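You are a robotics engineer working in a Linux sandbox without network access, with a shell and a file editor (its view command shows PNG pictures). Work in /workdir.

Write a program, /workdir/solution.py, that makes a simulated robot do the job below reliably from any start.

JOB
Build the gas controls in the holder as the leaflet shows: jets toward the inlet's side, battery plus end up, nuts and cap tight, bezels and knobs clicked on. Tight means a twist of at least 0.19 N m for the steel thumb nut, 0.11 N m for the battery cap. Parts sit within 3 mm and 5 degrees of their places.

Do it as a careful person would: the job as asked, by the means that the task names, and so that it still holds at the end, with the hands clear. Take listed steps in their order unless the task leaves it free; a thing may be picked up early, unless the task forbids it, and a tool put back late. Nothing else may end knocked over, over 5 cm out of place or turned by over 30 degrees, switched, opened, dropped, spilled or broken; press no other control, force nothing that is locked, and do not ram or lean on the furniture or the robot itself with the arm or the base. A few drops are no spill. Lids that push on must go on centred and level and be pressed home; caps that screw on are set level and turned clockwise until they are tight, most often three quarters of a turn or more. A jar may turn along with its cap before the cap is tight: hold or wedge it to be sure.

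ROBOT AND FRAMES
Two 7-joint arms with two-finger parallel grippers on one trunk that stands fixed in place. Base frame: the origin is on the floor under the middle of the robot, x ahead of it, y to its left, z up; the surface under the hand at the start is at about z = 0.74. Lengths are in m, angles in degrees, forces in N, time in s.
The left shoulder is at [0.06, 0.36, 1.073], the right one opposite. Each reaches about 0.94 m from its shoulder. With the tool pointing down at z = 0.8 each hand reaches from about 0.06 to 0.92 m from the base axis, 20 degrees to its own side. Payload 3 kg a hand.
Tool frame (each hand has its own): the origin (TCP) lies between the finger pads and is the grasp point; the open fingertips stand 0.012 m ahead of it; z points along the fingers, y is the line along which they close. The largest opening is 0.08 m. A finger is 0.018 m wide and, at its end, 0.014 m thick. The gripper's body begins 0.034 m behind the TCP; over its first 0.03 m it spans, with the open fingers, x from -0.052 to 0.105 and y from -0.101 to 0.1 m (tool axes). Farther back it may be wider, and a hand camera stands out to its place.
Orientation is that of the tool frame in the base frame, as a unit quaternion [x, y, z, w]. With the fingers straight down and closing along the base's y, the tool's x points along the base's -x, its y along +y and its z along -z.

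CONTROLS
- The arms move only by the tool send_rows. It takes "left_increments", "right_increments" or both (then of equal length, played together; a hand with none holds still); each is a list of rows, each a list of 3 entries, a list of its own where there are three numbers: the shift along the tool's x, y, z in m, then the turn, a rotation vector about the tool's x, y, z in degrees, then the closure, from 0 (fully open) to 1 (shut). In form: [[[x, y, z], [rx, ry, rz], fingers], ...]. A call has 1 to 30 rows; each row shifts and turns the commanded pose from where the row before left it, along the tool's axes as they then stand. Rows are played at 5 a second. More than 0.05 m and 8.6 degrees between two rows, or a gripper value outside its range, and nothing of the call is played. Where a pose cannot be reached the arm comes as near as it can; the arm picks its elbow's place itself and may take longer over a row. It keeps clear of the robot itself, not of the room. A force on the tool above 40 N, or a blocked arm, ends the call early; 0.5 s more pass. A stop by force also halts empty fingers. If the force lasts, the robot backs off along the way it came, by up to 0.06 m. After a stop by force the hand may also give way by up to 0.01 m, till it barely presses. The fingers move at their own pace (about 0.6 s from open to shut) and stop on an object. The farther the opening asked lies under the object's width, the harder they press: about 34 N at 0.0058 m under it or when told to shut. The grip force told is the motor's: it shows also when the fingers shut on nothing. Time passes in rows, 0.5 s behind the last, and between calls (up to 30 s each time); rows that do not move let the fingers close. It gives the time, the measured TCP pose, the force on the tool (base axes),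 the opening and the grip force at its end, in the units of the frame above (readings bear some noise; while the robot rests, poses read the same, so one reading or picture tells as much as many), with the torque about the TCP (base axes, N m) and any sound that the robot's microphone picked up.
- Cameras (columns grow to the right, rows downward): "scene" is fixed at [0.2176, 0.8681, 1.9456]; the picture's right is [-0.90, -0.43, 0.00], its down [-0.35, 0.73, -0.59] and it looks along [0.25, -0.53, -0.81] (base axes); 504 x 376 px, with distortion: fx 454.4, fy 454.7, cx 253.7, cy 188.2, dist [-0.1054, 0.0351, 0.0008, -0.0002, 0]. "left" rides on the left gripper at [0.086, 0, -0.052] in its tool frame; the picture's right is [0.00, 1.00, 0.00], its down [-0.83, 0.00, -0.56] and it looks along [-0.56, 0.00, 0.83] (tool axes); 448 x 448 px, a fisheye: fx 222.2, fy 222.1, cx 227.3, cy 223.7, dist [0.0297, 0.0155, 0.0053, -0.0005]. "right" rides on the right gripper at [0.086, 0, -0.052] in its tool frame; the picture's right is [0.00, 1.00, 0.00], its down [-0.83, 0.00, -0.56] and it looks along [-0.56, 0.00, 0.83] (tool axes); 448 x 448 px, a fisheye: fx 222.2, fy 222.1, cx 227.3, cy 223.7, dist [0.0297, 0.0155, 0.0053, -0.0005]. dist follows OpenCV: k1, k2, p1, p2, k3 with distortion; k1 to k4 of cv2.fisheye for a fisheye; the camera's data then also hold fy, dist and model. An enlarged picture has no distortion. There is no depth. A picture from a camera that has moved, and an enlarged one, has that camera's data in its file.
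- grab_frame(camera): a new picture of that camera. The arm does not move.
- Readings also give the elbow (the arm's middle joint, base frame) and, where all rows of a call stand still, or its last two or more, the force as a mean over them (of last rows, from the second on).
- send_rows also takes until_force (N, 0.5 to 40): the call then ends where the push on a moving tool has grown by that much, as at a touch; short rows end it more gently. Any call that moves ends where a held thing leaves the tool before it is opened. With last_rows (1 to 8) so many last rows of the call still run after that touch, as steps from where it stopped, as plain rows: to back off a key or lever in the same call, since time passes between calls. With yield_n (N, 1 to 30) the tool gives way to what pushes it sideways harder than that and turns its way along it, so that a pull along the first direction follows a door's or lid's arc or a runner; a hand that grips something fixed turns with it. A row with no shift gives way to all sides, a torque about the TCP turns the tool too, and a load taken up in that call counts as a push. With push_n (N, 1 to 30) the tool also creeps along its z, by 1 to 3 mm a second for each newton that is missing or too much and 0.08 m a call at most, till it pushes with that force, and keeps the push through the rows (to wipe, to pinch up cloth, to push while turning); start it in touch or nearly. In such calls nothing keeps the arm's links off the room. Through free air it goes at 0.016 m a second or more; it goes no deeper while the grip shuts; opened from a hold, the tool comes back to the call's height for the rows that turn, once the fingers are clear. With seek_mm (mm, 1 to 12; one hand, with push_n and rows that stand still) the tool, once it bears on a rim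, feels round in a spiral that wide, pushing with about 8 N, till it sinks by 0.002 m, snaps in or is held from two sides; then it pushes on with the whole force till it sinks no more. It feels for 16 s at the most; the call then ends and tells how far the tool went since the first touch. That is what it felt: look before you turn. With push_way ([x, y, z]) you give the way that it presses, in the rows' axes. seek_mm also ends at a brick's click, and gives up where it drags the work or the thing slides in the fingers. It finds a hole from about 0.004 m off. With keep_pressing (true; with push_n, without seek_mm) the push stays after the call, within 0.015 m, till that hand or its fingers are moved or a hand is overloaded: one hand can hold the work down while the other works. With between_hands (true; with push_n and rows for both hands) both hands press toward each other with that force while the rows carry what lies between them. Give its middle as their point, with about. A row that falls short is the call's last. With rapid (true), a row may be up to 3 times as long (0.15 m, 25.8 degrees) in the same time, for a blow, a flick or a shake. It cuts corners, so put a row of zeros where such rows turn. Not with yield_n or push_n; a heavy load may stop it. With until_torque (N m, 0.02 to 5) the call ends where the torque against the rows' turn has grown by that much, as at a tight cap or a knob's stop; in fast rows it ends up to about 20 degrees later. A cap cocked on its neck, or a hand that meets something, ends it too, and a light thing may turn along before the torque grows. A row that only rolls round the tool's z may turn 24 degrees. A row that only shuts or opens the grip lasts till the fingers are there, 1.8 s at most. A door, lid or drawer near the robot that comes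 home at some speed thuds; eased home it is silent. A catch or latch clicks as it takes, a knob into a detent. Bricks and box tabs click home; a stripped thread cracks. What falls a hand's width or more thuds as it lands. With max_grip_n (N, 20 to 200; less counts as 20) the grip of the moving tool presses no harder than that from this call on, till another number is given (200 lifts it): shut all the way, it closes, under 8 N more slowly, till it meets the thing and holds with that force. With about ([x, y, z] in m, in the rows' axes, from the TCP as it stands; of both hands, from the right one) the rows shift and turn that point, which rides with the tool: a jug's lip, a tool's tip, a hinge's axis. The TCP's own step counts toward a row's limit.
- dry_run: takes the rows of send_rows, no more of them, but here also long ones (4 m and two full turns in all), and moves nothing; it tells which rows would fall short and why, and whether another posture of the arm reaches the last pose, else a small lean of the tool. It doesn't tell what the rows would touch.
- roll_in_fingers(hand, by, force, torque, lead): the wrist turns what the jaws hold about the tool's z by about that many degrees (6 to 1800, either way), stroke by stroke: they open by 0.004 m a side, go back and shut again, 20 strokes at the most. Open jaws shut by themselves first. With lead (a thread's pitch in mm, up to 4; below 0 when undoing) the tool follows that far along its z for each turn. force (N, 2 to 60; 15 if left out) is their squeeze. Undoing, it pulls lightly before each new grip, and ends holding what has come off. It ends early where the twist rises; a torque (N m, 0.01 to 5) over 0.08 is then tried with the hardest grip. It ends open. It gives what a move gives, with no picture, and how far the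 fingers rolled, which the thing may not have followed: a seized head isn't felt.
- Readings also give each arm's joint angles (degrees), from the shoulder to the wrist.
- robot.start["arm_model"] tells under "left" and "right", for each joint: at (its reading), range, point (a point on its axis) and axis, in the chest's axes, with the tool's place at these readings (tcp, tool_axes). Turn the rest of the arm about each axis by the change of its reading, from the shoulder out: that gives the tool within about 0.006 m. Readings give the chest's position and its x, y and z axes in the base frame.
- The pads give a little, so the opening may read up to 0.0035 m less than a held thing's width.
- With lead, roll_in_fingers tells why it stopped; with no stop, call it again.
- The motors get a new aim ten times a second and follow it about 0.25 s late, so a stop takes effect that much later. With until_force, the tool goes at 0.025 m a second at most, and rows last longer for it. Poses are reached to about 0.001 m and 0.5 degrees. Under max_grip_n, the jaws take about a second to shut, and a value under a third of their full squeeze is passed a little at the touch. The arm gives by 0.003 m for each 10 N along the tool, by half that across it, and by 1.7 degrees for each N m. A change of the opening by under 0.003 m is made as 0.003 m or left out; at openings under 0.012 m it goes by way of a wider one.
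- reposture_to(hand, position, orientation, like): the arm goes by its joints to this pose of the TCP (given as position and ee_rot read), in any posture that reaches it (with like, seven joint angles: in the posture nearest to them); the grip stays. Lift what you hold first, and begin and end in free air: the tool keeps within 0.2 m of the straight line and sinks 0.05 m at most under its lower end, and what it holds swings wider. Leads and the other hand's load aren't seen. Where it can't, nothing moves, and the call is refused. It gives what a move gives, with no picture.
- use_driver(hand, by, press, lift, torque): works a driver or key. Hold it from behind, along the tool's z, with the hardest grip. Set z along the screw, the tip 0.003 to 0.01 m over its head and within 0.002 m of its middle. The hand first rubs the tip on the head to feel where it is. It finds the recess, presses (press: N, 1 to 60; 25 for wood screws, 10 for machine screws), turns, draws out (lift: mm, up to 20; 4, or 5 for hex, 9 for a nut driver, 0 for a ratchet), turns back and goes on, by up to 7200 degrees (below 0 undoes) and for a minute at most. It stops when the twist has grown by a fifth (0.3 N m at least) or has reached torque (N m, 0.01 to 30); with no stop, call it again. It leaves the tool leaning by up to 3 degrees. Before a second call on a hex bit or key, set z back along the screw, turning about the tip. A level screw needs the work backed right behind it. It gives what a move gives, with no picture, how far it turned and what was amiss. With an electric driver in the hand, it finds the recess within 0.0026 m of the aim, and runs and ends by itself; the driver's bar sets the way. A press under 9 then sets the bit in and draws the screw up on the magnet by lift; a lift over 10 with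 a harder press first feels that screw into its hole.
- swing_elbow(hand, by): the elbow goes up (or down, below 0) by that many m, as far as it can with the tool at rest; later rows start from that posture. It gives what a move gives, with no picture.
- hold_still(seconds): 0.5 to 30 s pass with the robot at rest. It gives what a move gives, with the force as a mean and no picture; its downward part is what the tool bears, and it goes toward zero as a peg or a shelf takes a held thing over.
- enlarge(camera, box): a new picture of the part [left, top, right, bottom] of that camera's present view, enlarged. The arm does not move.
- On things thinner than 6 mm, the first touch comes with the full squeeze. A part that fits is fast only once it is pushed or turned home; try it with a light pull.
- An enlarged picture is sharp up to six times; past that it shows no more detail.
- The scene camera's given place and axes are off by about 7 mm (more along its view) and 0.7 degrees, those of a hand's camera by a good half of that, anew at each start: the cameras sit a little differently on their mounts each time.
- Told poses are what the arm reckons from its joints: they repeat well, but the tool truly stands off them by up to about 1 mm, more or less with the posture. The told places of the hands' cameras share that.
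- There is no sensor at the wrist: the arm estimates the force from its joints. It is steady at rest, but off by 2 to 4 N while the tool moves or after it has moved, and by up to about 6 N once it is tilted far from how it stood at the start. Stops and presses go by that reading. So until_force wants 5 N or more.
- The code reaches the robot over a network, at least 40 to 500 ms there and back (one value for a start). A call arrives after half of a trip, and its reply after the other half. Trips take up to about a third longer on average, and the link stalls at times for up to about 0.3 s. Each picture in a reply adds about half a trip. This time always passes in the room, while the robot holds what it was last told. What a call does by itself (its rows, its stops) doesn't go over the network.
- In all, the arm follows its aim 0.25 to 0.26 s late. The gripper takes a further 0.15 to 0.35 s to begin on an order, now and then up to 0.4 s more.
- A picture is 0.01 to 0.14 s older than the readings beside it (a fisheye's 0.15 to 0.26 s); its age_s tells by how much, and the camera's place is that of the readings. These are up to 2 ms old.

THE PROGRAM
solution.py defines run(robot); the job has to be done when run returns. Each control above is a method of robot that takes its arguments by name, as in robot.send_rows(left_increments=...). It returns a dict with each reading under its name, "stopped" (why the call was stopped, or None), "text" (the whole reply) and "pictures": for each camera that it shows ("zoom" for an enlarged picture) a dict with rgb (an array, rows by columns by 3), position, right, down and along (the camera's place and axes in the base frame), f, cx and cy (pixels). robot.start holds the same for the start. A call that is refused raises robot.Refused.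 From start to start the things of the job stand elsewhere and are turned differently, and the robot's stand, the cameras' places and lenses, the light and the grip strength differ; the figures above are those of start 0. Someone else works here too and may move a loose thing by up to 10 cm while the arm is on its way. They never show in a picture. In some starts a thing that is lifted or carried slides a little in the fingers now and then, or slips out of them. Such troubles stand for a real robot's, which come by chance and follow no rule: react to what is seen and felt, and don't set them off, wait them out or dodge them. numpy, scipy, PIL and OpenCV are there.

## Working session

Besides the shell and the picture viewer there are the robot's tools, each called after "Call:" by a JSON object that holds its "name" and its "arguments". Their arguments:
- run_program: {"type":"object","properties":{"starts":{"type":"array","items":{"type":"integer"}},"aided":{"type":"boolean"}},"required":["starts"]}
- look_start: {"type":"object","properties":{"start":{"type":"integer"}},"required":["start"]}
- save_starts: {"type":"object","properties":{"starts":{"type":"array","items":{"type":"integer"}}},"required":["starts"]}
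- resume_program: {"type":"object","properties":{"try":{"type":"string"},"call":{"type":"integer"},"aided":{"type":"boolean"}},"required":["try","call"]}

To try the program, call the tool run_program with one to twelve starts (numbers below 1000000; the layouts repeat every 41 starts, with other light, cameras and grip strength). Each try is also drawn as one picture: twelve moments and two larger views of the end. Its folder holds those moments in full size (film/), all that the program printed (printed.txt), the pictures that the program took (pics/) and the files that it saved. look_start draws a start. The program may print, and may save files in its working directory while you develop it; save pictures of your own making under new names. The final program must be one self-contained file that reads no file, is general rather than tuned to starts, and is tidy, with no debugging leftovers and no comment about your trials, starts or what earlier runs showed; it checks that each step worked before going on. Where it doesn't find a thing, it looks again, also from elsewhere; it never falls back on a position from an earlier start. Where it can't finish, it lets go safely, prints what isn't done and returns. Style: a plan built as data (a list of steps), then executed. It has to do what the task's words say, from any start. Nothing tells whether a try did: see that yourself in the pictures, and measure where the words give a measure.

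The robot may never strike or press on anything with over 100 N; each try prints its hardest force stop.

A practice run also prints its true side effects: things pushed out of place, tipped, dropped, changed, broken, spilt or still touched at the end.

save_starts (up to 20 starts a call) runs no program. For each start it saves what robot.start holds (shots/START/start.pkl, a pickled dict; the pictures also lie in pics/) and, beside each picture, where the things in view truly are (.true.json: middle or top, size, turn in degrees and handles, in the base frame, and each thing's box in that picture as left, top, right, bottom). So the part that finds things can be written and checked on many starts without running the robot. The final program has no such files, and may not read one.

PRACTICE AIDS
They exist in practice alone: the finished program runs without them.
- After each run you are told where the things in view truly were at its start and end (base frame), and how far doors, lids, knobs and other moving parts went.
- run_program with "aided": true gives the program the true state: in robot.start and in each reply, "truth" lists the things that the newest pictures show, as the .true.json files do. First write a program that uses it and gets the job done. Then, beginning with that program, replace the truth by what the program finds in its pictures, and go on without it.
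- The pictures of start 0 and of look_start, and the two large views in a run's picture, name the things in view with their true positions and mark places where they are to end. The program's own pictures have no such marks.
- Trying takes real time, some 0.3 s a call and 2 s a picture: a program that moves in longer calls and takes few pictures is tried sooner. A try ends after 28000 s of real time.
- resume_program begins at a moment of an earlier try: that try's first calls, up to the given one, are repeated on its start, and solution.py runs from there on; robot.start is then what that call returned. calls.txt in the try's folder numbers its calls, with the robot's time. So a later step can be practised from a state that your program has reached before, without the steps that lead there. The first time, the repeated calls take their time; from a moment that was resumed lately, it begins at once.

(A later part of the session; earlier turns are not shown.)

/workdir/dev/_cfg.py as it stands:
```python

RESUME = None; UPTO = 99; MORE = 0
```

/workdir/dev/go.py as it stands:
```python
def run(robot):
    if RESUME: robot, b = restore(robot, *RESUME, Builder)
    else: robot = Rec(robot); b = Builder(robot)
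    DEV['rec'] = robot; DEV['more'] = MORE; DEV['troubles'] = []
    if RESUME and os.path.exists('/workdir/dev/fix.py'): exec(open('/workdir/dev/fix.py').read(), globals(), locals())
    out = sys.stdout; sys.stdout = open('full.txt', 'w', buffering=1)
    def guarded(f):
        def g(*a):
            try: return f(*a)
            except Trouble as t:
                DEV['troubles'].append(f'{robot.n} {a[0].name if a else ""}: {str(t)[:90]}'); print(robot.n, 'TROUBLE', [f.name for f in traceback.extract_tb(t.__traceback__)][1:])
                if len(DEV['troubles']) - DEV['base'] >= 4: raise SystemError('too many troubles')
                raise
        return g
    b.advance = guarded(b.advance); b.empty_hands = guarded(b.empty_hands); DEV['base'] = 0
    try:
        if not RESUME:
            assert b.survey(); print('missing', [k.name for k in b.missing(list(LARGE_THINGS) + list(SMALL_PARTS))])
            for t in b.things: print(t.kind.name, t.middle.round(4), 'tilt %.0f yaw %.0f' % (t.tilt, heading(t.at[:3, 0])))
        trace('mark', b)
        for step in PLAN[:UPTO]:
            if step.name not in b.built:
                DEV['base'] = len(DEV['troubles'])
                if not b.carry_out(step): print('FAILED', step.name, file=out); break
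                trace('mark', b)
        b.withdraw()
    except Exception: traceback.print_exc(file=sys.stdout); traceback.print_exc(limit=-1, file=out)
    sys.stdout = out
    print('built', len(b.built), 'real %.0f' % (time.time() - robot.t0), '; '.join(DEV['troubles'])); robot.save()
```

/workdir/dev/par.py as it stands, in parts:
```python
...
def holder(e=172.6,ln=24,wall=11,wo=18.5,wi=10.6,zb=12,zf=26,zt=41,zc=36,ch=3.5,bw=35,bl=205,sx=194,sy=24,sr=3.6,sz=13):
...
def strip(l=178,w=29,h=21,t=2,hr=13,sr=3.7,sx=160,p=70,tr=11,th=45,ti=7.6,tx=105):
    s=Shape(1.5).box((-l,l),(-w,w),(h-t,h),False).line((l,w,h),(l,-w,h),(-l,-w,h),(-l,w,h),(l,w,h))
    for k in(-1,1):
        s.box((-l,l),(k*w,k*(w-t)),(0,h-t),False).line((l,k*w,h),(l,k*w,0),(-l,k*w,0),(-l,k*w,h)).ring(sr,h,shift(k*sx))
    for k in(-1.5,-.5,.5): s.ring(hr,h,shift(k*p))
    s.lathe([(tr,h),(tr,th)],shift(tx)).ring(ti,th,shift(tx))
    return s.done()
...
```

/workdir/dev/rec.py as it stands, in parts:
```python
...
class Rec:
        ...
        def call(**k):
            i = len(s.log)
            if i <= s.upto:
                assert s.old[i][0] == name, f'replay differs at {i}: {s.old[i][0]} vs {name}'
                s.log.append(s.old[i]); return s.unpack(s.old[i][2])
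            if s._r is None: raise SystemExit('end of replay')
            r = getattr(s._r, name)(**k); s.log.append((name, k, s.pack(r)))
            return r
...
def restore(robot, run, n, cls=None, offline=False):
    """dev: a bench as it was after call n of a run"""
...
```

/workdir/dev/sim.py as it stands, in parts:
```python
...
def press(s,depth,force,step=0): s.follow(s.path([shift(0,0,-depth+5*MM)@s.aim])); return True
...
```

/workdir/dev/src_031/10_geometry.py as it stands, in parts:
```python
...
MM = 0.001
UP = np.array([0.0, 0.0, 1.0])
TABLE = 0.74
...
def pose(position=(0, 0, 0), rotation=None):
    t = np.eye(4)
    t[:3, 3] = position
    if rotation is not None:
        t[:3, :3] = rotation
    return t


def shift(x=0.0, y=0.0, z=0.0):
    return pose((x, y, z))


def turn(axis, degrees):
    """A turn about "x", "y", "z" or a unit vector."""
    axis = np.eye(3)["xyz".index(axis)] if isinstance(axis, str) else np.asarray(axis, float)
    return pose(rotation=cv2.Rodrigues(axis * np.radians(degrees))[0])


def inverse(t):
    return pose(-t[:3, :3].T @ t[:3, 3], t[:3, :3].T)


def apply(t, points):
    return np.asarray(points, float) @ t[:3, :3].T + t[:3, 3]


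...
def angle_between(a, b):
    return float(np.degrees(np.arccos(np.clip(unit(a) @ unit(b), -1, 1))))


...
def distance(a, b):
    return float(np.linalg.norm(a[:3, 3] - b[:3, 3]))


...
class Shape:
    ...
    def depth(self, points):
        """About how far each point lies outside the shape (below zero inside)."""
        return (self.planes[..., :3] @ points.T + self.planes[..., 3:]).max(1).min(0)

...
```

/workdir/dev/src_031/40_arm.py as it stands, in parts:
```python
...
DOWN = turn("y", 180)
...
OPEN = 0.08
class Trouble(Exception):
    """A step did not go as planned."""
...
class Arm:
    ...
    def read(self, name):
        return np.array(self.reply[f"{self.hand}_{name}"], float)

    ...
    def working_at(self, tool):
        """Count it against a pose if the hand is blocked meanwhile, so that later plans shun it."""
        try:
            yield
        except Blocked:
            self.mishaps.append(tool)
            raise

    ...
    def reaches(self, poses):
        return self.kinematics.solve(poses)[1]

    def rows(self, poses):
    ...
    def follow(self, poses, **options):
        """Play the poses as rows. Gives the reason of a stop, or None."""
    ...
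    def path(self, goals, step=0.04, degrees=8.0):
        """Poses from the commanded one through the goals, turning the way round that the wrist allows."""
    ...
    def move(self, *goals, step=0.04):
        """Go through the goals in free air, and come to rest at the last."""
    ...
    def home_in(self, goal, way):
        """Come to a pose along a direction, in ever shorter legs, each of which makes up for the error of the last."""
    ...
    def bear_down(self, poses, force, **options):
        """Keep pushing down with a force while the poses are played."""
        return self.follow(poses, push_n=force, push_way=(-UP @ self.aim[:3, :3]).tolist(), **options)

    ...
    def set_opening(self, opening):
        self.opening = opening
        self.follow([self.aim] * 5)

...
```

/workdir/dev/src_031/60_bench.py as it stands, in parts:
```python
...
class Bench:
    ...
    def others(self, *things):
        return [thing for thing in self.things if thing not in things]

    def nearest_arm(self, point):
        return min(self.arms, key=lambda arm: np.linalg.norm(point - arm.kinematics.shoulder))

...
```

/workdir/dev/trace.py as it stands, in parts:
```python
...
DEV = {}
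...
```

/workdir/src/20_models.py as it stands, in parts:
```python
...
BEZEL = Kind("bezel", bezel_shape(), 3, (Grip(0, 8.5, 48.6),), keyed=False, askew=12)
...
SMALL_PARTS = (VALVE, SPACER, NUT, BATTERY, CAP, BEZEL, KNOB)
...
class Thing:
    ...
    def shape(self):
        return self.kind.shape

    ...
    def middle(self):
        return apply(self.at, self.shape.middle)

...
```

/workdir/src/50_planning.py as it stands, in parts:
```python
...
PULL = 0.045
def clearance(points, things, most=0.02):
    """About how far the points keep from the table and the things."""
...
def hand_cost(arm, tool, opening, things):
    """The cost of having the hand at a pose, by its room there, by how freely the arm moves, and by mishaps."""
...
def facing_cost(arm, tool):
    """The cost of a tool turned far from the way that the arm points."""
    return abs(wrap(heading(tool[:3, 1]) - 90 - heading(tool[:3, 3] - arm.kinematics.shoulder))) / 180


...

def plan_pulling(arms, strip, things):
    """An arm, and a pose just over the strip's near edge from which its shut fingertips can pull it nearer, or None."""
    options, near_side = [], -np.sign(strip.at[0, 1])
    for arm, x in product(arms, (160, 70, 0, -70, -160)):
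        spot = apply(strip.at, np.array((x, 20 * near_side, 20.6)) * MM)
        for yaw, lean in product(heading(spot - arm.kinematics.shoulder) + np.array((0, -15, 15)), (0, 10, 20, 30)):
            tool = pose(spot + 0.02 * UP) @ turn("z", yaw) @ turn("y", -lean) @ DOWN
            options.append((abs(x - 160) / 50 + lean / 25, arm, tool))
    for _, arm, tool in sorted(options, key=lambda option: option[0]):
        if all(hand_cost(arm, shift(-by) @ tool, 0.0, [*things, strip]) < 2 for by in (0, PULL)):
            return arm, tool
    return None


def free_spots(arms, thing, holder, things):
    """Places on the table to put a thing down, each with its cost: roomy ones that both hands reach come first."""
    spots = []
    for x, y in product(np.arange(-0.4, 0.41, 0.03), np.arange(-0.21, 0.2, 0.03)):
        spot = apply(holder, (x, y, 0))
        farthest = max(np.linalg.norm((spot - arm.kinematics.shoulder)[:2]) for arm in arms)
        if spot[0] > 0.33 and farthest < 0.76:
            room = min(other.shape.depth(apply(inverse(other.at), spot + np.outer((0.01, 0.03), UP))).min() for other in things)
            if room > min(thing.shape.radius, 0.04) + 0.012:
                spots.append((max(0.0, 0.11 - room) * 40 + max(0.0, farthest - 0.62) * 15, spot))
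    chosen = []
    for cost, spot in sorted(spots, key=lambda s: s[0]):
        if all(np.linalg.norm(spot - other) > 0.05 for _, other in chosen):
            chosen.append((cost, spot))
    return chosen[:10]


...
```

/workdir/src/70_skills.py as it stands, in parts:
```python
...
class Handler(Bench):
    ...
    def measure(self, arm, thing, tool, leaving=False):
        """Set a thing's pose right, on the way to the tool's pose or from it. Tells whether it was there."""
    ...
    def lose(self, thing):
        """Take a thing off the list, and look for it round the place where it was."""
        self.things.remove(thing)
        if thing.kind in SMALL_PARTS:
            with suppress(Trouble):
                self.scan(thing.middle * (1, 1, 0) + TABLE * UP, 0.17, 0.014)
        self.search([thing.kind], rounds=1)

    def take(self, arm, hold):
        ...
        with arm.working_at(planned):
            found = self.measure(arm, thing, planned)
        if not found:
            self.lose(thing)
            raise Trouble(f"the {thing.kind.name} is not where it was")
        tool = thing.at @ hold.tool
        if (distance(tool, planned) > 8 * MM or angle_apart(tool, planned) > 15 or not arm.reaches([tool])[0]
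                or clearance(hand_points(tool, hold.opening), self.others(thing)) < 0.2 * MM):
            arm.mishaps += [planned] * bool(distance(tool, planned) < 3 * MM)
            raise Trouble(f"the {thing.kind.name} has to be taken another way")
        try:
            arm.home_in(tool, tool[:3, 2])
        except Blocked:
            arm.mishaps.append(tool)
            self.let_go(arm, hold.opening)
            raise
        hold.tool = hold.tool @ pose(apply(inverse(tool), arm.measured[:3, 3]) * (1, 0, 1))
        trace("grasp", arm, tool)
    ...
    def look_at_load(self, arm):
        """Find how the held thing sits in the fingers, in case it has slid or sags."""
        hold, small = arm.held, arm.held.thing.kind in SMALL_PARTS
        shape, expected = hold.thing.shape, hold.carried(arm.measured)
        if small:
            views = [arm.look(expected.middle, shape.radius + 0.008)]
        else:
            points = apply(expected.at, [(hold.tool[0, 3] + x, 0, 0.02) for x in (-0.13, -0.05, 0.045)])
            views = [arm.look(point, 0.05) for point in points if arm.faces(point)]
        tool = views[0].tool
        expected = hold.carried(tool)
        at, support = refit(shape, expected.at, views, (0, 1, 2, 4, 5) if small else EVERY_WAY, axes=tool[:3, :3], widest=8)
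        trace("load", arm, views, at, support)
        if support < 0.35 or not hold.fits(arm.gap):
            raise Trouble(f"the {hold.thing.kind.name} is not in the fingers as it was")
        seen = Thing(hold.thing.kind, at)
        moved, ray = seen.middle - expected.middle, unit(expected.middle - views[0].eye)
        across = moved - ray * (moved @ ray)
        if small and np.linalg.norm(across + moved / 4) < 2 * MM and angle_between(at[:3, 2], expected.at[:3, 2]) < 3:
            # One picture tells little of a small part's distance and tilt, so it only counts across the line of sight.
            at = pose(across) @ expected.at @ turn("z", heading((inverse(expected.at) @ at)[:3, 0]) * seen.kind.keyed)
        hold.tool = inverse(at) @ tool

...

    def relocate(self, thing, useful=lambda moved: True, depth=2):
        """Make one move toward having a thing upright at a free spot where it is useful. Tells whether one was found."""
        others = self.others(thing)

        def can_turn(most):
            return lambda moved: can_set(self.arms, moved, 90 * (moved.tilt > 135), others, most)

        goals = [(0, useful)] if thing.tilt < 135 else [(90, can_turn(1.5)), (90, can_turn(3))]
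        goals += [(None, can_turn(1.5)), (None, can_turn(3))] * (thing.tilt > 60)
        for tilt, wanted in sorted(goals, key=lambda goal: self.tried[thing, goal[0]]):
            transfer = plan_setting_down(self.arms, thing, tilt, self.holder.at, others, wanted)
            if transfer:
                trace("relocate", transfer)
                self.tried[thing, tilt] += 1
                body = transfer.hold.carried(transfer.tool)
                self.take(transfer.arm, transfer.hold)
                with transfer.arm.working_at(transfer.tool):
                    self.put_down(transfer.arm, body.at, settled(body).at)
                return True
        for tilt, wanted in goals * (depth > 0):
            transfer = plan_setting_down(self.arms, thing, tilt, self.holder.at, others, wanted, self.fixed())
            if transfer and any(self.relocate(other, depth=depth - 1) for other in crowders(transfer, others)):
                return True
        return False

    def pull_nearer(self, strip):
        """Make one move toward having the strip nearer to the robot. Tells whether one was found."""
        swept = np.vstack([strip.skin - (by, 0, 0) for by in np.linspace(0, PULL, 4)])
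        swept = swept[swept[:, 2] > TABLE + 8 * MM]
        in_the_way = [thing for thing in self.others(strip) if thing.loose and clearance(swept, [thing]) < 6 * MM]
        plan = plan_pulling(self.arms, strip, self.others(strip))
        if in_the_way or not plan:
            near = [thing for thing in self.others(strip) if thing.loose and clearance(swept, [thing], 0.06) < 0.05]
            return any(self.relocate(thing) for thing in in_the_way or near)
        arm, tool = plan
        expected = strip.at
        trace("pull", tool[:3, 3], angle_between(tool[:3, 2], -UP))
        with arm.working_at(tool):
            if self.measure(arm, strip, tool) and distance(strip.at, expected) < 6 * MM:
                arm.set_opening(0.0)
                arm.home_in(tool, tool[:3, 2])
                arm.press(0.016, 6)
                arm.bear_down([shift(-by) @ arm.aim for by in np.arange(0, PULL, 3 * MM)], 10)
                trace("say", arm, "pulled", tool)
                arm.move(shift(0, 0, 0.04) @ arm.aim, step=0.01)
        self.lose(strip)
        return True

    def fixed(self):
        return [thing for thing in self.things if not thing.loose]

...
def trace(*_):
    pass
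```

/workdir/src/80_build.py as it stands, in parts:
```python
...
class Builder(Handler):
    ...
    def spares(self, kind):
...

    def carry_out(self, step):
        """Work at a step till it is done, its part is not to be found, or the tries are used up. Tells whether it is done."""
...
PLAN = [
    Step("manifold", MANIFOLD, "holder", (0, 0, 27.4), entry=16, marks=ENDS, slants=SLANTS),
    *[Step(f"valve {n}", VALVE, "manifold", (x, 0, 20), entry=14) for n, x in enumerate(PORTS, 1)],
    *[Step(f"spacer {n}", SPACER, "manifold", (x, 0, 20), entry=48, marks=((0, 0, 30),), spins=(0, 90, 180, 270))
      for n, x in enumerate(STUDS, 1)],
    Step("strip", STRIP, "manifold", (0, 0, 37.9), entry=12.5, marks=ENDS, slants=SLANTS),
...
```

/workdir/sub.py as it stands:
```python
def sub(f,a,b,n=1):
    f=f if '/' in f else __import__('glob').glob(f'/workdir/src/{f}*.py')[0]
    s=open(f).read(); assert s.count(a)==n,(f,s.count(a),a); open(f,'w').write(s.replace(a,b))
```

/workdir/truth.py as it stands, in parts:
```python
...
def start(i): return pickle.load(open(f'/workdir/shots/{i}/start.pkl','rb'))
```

```bash
cd /workdir && ./py - <<'E'
from sub import sub
sub('70','''        if small and np.linalg.norm(across + moved / 4) < 2 * MM and angle_between(at[:3, 2], expected.at[:3, 2]) < 3:
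''','''        if small and np.linalg.norm(across) < 1.5 * MM and abs(moved @ ray) < 6 * MM and angle_between(at[:3, 2], expected.at[:3, 2]) < 3:
''')
sub('70','''            arm.mishaps += [planned] * bool(distance(tool, planned) < 3 * MM)
''','''            arm.mishaps.append(planned)
''')
old=open('src/50_planning.py').read()
a=old.index('def plan_pulling'); b=old.index('def free_spots')
new='''def plan_dragging(arms, thing, spots, ways, things):
    """An arm, a pose of its shut fingertips just over one of the spots on a thing, and one of the ways to drag it, or None."""
    options = []
    for arm, (rank, spot), yaw, lean in product(arms, enumerate(spots), range(0, 360, 15), (0, -10, 10, -20, 20, -30, 30)):
        tool = pose(spot + 6 * MM * UP) @ turn("z", yaw) @ turn("y", lean) @ DOWN @ shift(np.sign(lean) * 9 * MM, 0, -0.012)
        options.append((rank + abs(lean) / 25 + facing_cost(arm, tool), arm, tool))
    for arm in arms:
        own = sorted((option for option in options if option[1] is arm), key=lambda option: option[0])
        for tool in [tool for (_, _, tool), reached in zip(own, arm.reaches([tool for _, _, tool in own])) if reached]:
            low = shift(0, 0, -5 * MM) @ tool
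            if hand_cost(arm, tool, 0.0, [*things, thing]) < 5 and hand_cost(arm, low, 0.0, things) < 5:
                for way in ways:
                    if all(hand_cost(arm, pose(way * share) @ low, 0.0, things) < 5 for share in (0.5, 1)):
                        return arm, tool, way
    return None


def spot_cost(spot, stretch, things):
    """The room round a spot on the table, and its cost, by that room and by how far an arm has to stretch to it."""
    room = min(other.shape.depth(apply(inverse(other.at), spot + np.outer((0.01, 0.03), UP))).min() for other in things)
    return room, max(0.0, 0.11 - room) * 40 + max(0.0, stretch - 0.62) * 15


def ways_out(arm, thing, things):
    """The best few ways in which a part on the table can slide to where it has more room, or is nearer to the arm."""
    def cost(way):
        spot = thing.middle * (1, 1, 0) + TABLE * UP + way
        return spot_cost(spot, np.linalg.norm((spot - arm.kinematics.shoulder)[:2]), things)[1] + max(0.0, 0.36 - spot[0]) * 50

    skin = thing.skin + 2 * MM * UP
    least = min(clearance(skin, things), 1.5 * MM) - MM
    ways = [apply(turn("z", yaw), (PULL, 0, 0)) for yaw in range(0, 360, 15)]
    ways = [way for way in ways if clearance(np.vstack([skin + way * share for share in np.linspace(0, 1, 7)]), things) > least]
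    return sorted((way for way in ways if cost(way) < cost(0.0) - 0.3), key=cost)[:4]


'''
open('src/50_planning.py','w').write(old[:a]+new+old[b:])
sub('50','''            room = min(other.shape.depth(apply(inverse(other.at), spot + np.outer((0.01, 0.03), UP))).min() for other in things)
            if room > min(thing.shape.radius, 0.04) + 0.012:
                spots.append((max(0.0, 0.11 - room) * 40 + max(0.0, farthest - 0.62) * 15, spot))
''','''            room, cost = spot_cost(spot, farthest, things)
            if room > min(thing.shape.radius, 0.04) + 0.012:
                spots.append((cost, spot))
''')
old=open('src/70_skills.py').read()
a=old.index('    def pull_nearer'); b=old.index('    def fixed')
new='''    def drag(self, thing, spots, ways):
        """Slide a thing along one of the ways, with shut fingertips on one of the spots. Tells whether that could be tried."""
        arms = sorted(self.arms, key=lambda arm: np.linalg.norm(spots[0] - arm.kinematics.shoulder))
        plan = ways and plan_dragging(arms, thing, spots, ways, self.others(thing))
        if not plan:
            return False
        (arm, tool, way), expected = plan, thing.middle
        trace("pull", thing.kind.name, tool[:3, 3], angle_between(tool[:3, 2], -UP), way)
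        with arm.working_at(tool):
            arm.opening = OPEN / 2
            if self.measure(arm, thing, tool) and np.linalg.norm(thing.middle - expected) < 5 * MM:
                arm.set_opening(0.0)
                arm.home_in(tool, tool[:3, 2])
                arm.press(0.014, 6)
                arm.bear_down([pose(way * share) @ arm.aim for share in np.linspace(0, 1, 15)], 10)
                trace("say", arm, "pulled", tool)
                thing.at, thing.seen = pose(way) @ thing.at, False
                arm.move(shift(0, 0, 0.04) @ arm.aim, step=0.01)
        self.lose(thing)
        return True

    def drag_clear(self, part):
        """Slide a small part that can't be taken to where it has more room. Tells whether that could be tried."""
        skin, ways = part.skin, ways_out(self.nearest_arm(part.middle), part, self.others(part))
        near = skin[np.linalg.norm((skin - part.middle)[:, :2], axis=1) < 0.014]
        on_table = skin[:, 2].min() < TABLE + 0.017 and len(near)
        return bool(on_table) and self.drag(part, [np.append(part.middle[:2], near[:, 2].max())], ways)

    def pull_nearer(self, strip):
        """Make one move toward having the strip nearer to the robot. Tells whether one was found."""
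        way, near_side = np.array((-PULL, 0, 0)), -np.sign(strip.at[0, 1])
        spots = apply(strip.at, np.array([(x, 23 * near_side, 20.6) for x in (160, 70, 0, -70, -160)]) * MM)
        swept = np.vstack([strip.skin + way * share for share in np.linspace(0, 1, 4)])
        swept = swept[swept[:, 2] > TABLE + 8 * MM]
        gaps = {thing: clearance(swept, [thing], 0.06) for thing in self.others(strip) if thing.loose}
        if min(gaps.values(), default=1.0) > 6 * MM and self.drag(strip, spots, [way]):
            return True
        return any(self.relocate(thing) for thing in sorted(gaps, key=gaps.get) if gaps[thing] < 0.05)

'''
open('src/70_skills.py','w').write(old[:a]+new+old[b:])
sub('70','''                return True
        return False

    def drag(''','''                return True
        return depth == 2 and thing.kind in SMALL_PARTS and self.drag_clear(thing)

    def drag(''')
E
grep -n "pull" dev/trace.py dev/sim.py | cut -c1-200; ./py - <<'E'
from dv import *
import time
robot,b=restore(None,'031_start19',640,Builder,True)
v=b.spares(BEZEL)[0]
t=time.time(); ways=ways_out(b.arms[1],v,b.others(v)); print(np.round(ways,3),time.time()-t)
r=plan_dragging(b.arms[::-1],v,[np.append(v.middle[:2],TABLE+.014)],ways,b.others(v)); print(r and (r[0].hand,r[1],r[2]),time.time()-t)
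# the sign of the touching edge
for lean in (20,-20):
    tool=turn("y", lean) @ DOWN @ shift(np.sign(lean) * 9 * MM, 0, -0.012); print(apply(tool,[(9e-3,0,.012),(-9e-3,0,.012)]))
E
```

```text
dev/sim.py:19:        if thing.kind is not STRIP or s.pulls>3: raise SystemError('lose')
dev/sim.py:20:        s.pulls+=1; thing.at=shift(-0.03)@about(thing.middle,turn('z',-5*np.sign(-thing.at[1,0])))@thing.at; LOG.append('R pulled')
dev/sim.py:21:    pulls=0
[[0.032 0.032 0.   ]
 [0.023 0.039 0.   ]
 [0.039 0.022 0.   ]
 [0.012 0.043 0.   ]] 0.11944389343261719
('right', array([[-0.9397,  0.    , -0.342 ,  0.6045],
       [ 0.    ,  1.    ,  0.    , -0.2542],
       [ 0.342 ,  0.    , -0.9397,  0.7744],
       [ 0.    ,  0.    ,  0.    ,  1.    ]]), array([0.039 , 0.0225, 0.    ])) 0.4624764919281006
[[-0.0169  0.      0.0062]
 [-0.      0.      0.    ]]
[[0.     0.     0.    ]
 [0.0169 0.     0.0062]]
```

```bash
cd /workdir && ./py - <<'E'
from sub import sub
sub('70','useful=lambda moved: True, depth=2):','useful=lambda moved: True, depth=0):')
sub('70','goals * (depth > 0):','goals * (depth < 2):')
sub('70','depth=depth - 1)','depth=depth + 1)')
sub('70','return depth == 2 and thing','return depth == 0 and thing')
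s=open('dev/go.py').read()
s=s.replace("if len(DEV['troubles']) - DEV['base'] >= 4:","if len(DEV['troubles']) - DEV['base'] >= 8:")
s=s.replace("    try:\n        if not RESUME:","    if DROP: stress(b, robot)\n    try:\n        if not RESUME:")
s=s.replace("if not b.carry_out(step): print('FAILED', step.name, file=out); break","if not b.carry_out(step):\n                    print('FAILED', step.name, file=out)\n                    if not (DROP and PLAN.index(step) > 8): break")
s=s.replace("'; '.join(DEV['troubles'])","'; '.join(t for t in DEV['troubles'] if 'test drop' not in t)")
s='''

def stress(b, robot):
    """dev: lets go of carried parts at random places, to practise the recovery"""
    rng = np.random.default_rng(int(abs(robot.start['right_position'][0] * 1e4) + abs(robot.start['pictures']['scene']['rgb'][::9, ::9].astype(int).sum()) + SEED))
    done = Counter()
    def hook(arm):
        move = arm.move
        def moved(*goals, **k):
            h = arm.held
            if h and not getattr(h, 'flown', 0) and (len(goals) >= 3):
                h.flown = 1; p = DROP * (1.0 if PLAN.index(b.step) > 6 or h.thing.kind not in SMALL_PARTS else 0.4)
                if rng.random() < p and done[b.step.name] < 1:
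                    done[b.step.name] += 1
                    poses = arm.path(goals, 0.04); cut = int(len(poses) * rng.random() ** 0.45)
                    if cut > 22: arm.follow(poses[:cut - 20]); poses = poses[cut - 20:]; cut = 20
                    batch = (poses + poses[-1:] * 8)[:cut + 3]; batch += batch[-1:] * 3; rows = arm.rows(batch)
                    for row in rows[f'{arm.hand}_increments'][max(cut - 1, 0):]: row[2] = float(np.clip(1 - (h.width + 0.016) / OPEN, 0, 1))
                    arm.reply = arm.call('send_rows', **rows); arm.aim = arm.measured; arm.opening = min(h.width + 0.016, OPEN)
                    r = robot.grab_frame(camera='scene')
                    print(robot.n, 'DROP', h.thing.kind.name, (apply(inverse(b.holder.at), arm.aim[:3, 3]) * 1000).round())
                    raise Trouble('test drop')
            return move(*goals, **k)
        arm.move = moved
    for arm in b.arms: hook(arm)
'''+s
open('dev/go.py','w').write(s)
open('mkgo','w').write('''#!/bin/bash
# [DROP=p SEED=n] mkgo [RESUME tuple] [UPTO] [MORE]
cd /workdir; echo -e "\\nRESUME = ${1:-None}; UPTO = ${2:-99}; MORE = ${3:-0}; DROP = ${DROP:-0}; SEED = ${SEED:-0}" > dev/_cfg.py; ./build dev/rec.py dev/trace.py dev/_cfg.py dev/go.py
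''')
E
sed -n 1,19p dev/trace.py | cut -c1-200; sed -n 33,80p dev/trace.py | cut -c1-200; cat dev/sim.py | cut -c1-180 | head -60
```

```text
def dpose(a, b):
    d = inverse(a) @ b
    return '%s mm %s deg' % ((d[:3, 3] * 1000).round(2), np.degrees(rotation_vector(d)).round(2))
def overlay(view, items, scale=1):
    im = cv2.resize(view.rgb[:, :, ::-1].copy(), None, fx=scale, fy=scale, interpolation=cv2.INTER_CUBIC)
    for k, (shape, at, *bl) in enumerate(items):
        p, t = view.outline(shape, at, 1, *bl)
        for u in ((view.project(p) + 0.5) * scale - 0.5 if len(p) else []):
            cv2.circle(im, (int(round(u[0] * 16)), int(round(u[1] * 16))), 14, [(0, 255, 0), (255, 0, 255), (255, 255, 0), (0, 0, 255)][k % 4], -1, cv2.LINE_AA, 4)
    return im
DEV = {}
def keep(tag, views, items):
    if DEV['rec']._r is not None:
        for i, v in enumerate(views): cv2.imwrite('o_%04d_%s%d.jpg' % (DEV['rec'].n, tag, i), overlay(v, items))
def trace(tag, *a):
    n = DEV['rec'].n
    if tag == 'measure':
        if DEV.get('more'): arm.look(th.middle if th.kind in SMALL_PARTS else apply(arm.measured, (0.03, 0, 0)), min(th.shape.radius + 0.008, 0.07))
    elif tag == 'say':
        say(*a)
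    elif tag == 'mark':
        if not any(x.held for x in a[0].arms): DEV['rec'].mark(a[0]); print('MARK', n, 't %.0f' % (time.time() - DEV['rec'].t0))
    elif tag in ('fit', 'relocate'):
        t = a[-1]; g = t.hold.thing.at @ t.hold.tool
        print(f'== {n} {tag} {a[0].name if tag == "fit" else t.hold.thing.kind.name} {t.arm.hand} cost {t.cost:.1f} from {t.hold.thing.middle.round(3)} tilt {t.hold.thing.tilt:.0f} hold {(t.hold.tool[
    elif tag == 'aim':
        step, base, at, support, views, b = a
        print(n, 'aim', dpose(base.at, at), 'sup %.2f' % support); keep('a', views, [(base.shape, at, b.others(base))])
    elif tag == 'placed':
        print(n, 'placed', a[0].name, dpose(a[1], a[2].at))
    else:
        print(n, tag, *a)
def say(arm, tag, ref=None, w=24):
    r = arm.reply
    print(DEV['rec'].n, tag, 'at', ((arm.measured[:3, 3] - ref[:3, 3]) * 1000).round(2) if ref is not None else '', 'F', arm.read('wrist_force'), 'T', arm.read('ft_torque'), 'gap', arm.gap,
          [l.replace('the force on the tool changed by as much as was asked; the commanded pose now lies on the row','force').replace('stopped in row','stop')[:w] for l in r['text'].split('\n') if not
"""offline planning test: ./py dev/sim.py lay:1 rnd:5 ..."""
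from dev.fake import *
import dv, time, io, contextlib
G=vars(dv)
class Fk(Fake):
    def send_rows(s,**k):
        r=Fake.send_rows(s,**k); r['heard']='snap'
        for a in s.b.arms:
            if s.want[a.hand] and a.opening==0: r[a.hand+'_finger_gap']=s.want[a.hand]-0.001
        return r
class Sim(Builder):
    def measure(s,arm,thing,tool,leaving=False):
        point=thing.middle if thing.kind in SMALL_PARTS else tool[:3,3]; st=viewpoints(arm,tool,point,s.things)
        for x in (st[::-1] if leaving else st): s.travel(arm,x)
        return True
    def take(s,arm,hold): arm.robot.want[arm.hand]=hold.width; Builder.take(s,arm,hold)
    def look_at_load(s,arm): pass
    def lose(s,thing):
        if thing.kind is not STRIP or s.pulls>3: raise SystemError('lose')
        s.pulls+=1; thing.at=shift(-0.03)@about(thing.middle,turn('z',-5*np.sign(-thing.at[1,0])))@thing.at; LOG.append('R pulled')
    pulls=0
    def aim_at(s,arm,step,tool):
        for mark in step.marks:
            point=apply(s.target(step),np.array(mark)*MM)
            for x in (islice(vantages(arm,point,0.19,s.things),2) if mark[0] else viewpoints(arm,tool,point,s.things)): s.travel(arm,x)
    def screw(s,arm,t,seat): pass
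    def insert(s,arm,step,seat):
        ok=Builder.insert(s,arm,step,seat); arm.move(shift(0,0,step.let_go*MM)@seat@arm.held.tool); return ok
def press(s,depth,force,step=0): s.follow(s.path([shift(0,0,-depth+5*MM)@s.aim])); return True
Arm.press=press
LOG=[]
def tr(tag,*a):
    if tag in('fit','relocate'):
        t=a[-1]; g=t.hold.thing.at@t.hold.tool; b=t.hold.carried(t.tool)
        LOG.append(f'{"  " if tag=="fit" else "R "}{a[0].name if tag=="fit" else t.hold.thing.kind.name} {t.arm.hand[0]} c{t.cost:.1f} from {t.hold.thing.middle.round(3)} t{t.hold.
G['trace']=tr; T0=[0]
def lay(s): return [Thing(KINDS[k],at,l) for k,at,l in pickle.load(open(f'/workdir/dev/lay{s}.pkl','rb'))[0]]
REAL=[1,5,6,10,16,18,24,26,27,28]
NM={'gas valve':VALVE,'white spacer':SPACER,'teal battery':BATTERY,'black bezel':BEZEL,'small silver knob':KNOB,'steel thumb nut':NUT}
def rnd(seed):
    rng=np.random.default_rng(seed); s=REAL[seed%10]; T=[t for t in lay(s) if t.kind not in SMALL_PARTS]
    pool={k:[] for k in SMALL_PARTS}
    for i in range(30):
        for t in truth(i):
            if t['name'] in NM: pool[NM[t['name']]].append((t['centre'],t['tilt']))
    pool[CAP]=[(c,{90:180}.get(t,t)) for c,t in pool[KNOB]]
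    for k in SMALL_PARTS:
        for _ in range(k.count):
            while True:
                c,tilt=pool[k][rng.integers(len(pool[k]))]
                if tilt not in (0,90,180) and not (k is VALVE and tilt==41) and not (k is BEZEL and tilt<22): tilt=0
                rest=turn('y',tilt) if k is not VALVE else {0:np.eye(4),41:turn('x',-41),90:[turn('y',90),turn('y',-90),turn('x',90)][rng.integers(3)]}[tilt]
                at=turn('z',rng.uniform(0,360))@rest@turn('z',0 if k is VALVE else rng.uniform(0,360))
                at=pose(np.array(c)+rng.normal(0,0.005,3)-apply(at,k.shape.middle))@at; ok=False
                for lev in (0,12,14):
                    th=Thing(k,shift(0,0,TABLE+lev*MM-apply(at,k.shape.corners)[:,2].min())@at)
                    if clearance(th.skin+0.0005*UP,T)>0 and clearance(th.skin+0.001*UP,[t for t in T if t.loose])>0.0009 and (lev==0 or clearance((th.middle*(1,1,0)+UP*(TABLE+lev*M
                if ok and all(np.linalg.norm((th.middle-o.middle)[:2])>0.042 for o in T if o.kind in SMALL_PARTS): T.append(th); break
    return s,T
def sim(name,verbose=False):
```

```bash
cd /workdir && sed -i 's/^        for x in (st\[::-1\] if leaving else st): s.travel(arm,x)/&\n        thing.seen=True/' dev/sim.py && sed -n 61,90p dev/sim.py | cut -c1-200; ls dev/lay*; (time ./py dev/sim.py lay:27 lay:1 lay:5 lay:6 lay:10 lay:16 rnd:1 rnd:2 rnd:3 rnd:4) 2>&1 | tail -20 | cut -c1-220
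```

```text
def sim(name,verbose=False):
    m,n=name.split(':'); n=int(n); s,T=(n,lay(n)) if m=='lay' else rnd(n)
    r=Fk(s); r.want={h:0 for h in HANDS}; b=r.b=Sim(r); b.things=T; b.holder=T[0]; LOG.clear(); T0[0]=time.time(); res='ok'
    for a in b.arms: b.travel(a,a.rest)
    out=io.StringIO()
    for step in PLAN:
        if not b.spares(step.kind): 
            b.things.append(Thing(step.kind,b.target(step),False)); b.built[step.name]=b.things[-1]; continue
        try:
            with contextlib.redirect_stdout(out): ok=b.carry_out(step)
        except SystemError as e: ok=False
        if not ok:
            res='FAIL '+step.name+' '+str([(t.middle.round(3),round(t.tilt)) for t in b.spares(step.kind)]); pickle.dump(([(t.kind.name,t.at,t.loose) for t in b.things],{k:b.things.index(v) for k,v in
    print(name,res,'reloc',sum(l[0]=='R' for l in LOG),'rows',r.rows,'%.0fs'%(time.time()-T0[0]),dict(Counter(out.getvalue().splitlines())) or '',flush=True)
    open(f'/tmp/sim_{m}{n}.txt','w').write('\n'.join(LOG)+'\n')
if __name__=='__main__':
    G['TRIES']=8
    for a in sys.argv[1:]: sim(a)
dev/lay1.pkl
dev/lay10.pkl
dev/lay16.pkl
dev/lay18.pkl
dev/lay24.pkl
dev/lay26.pkl
dev/lay27.pkl
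dev/lay28.pkl
dev/lay5.pkl
dev/lay6.pkl
lay:27 ok reloc 7 rows 3636 82s 
lay:1 ok reloc 6 rows 3362 58s 
lay:5 ok reloc 9 rows 3875 44s 
lay:6 ok reloc 9 rows 3649 48s 
lay:10 ok reloc 8 rows 3634 76s 
lay:16 ok reloc 7 rows 3536 53s 
rnd:1 ok reloc 2 rows 2898 41s 
rnd:2 ok reloc 0 rows 2684 30s 
rnd:3 ok reloc 6 rows 3230 53s 
rnd:4 ok reloc 2 rows 3002 28s 

real	8m34.281s
user	8m33.432s
sys	0m0.628s
```

```bash
cd /workdir && DROP=0.45 ./mkgo
```

```text
2313 solution.py
```

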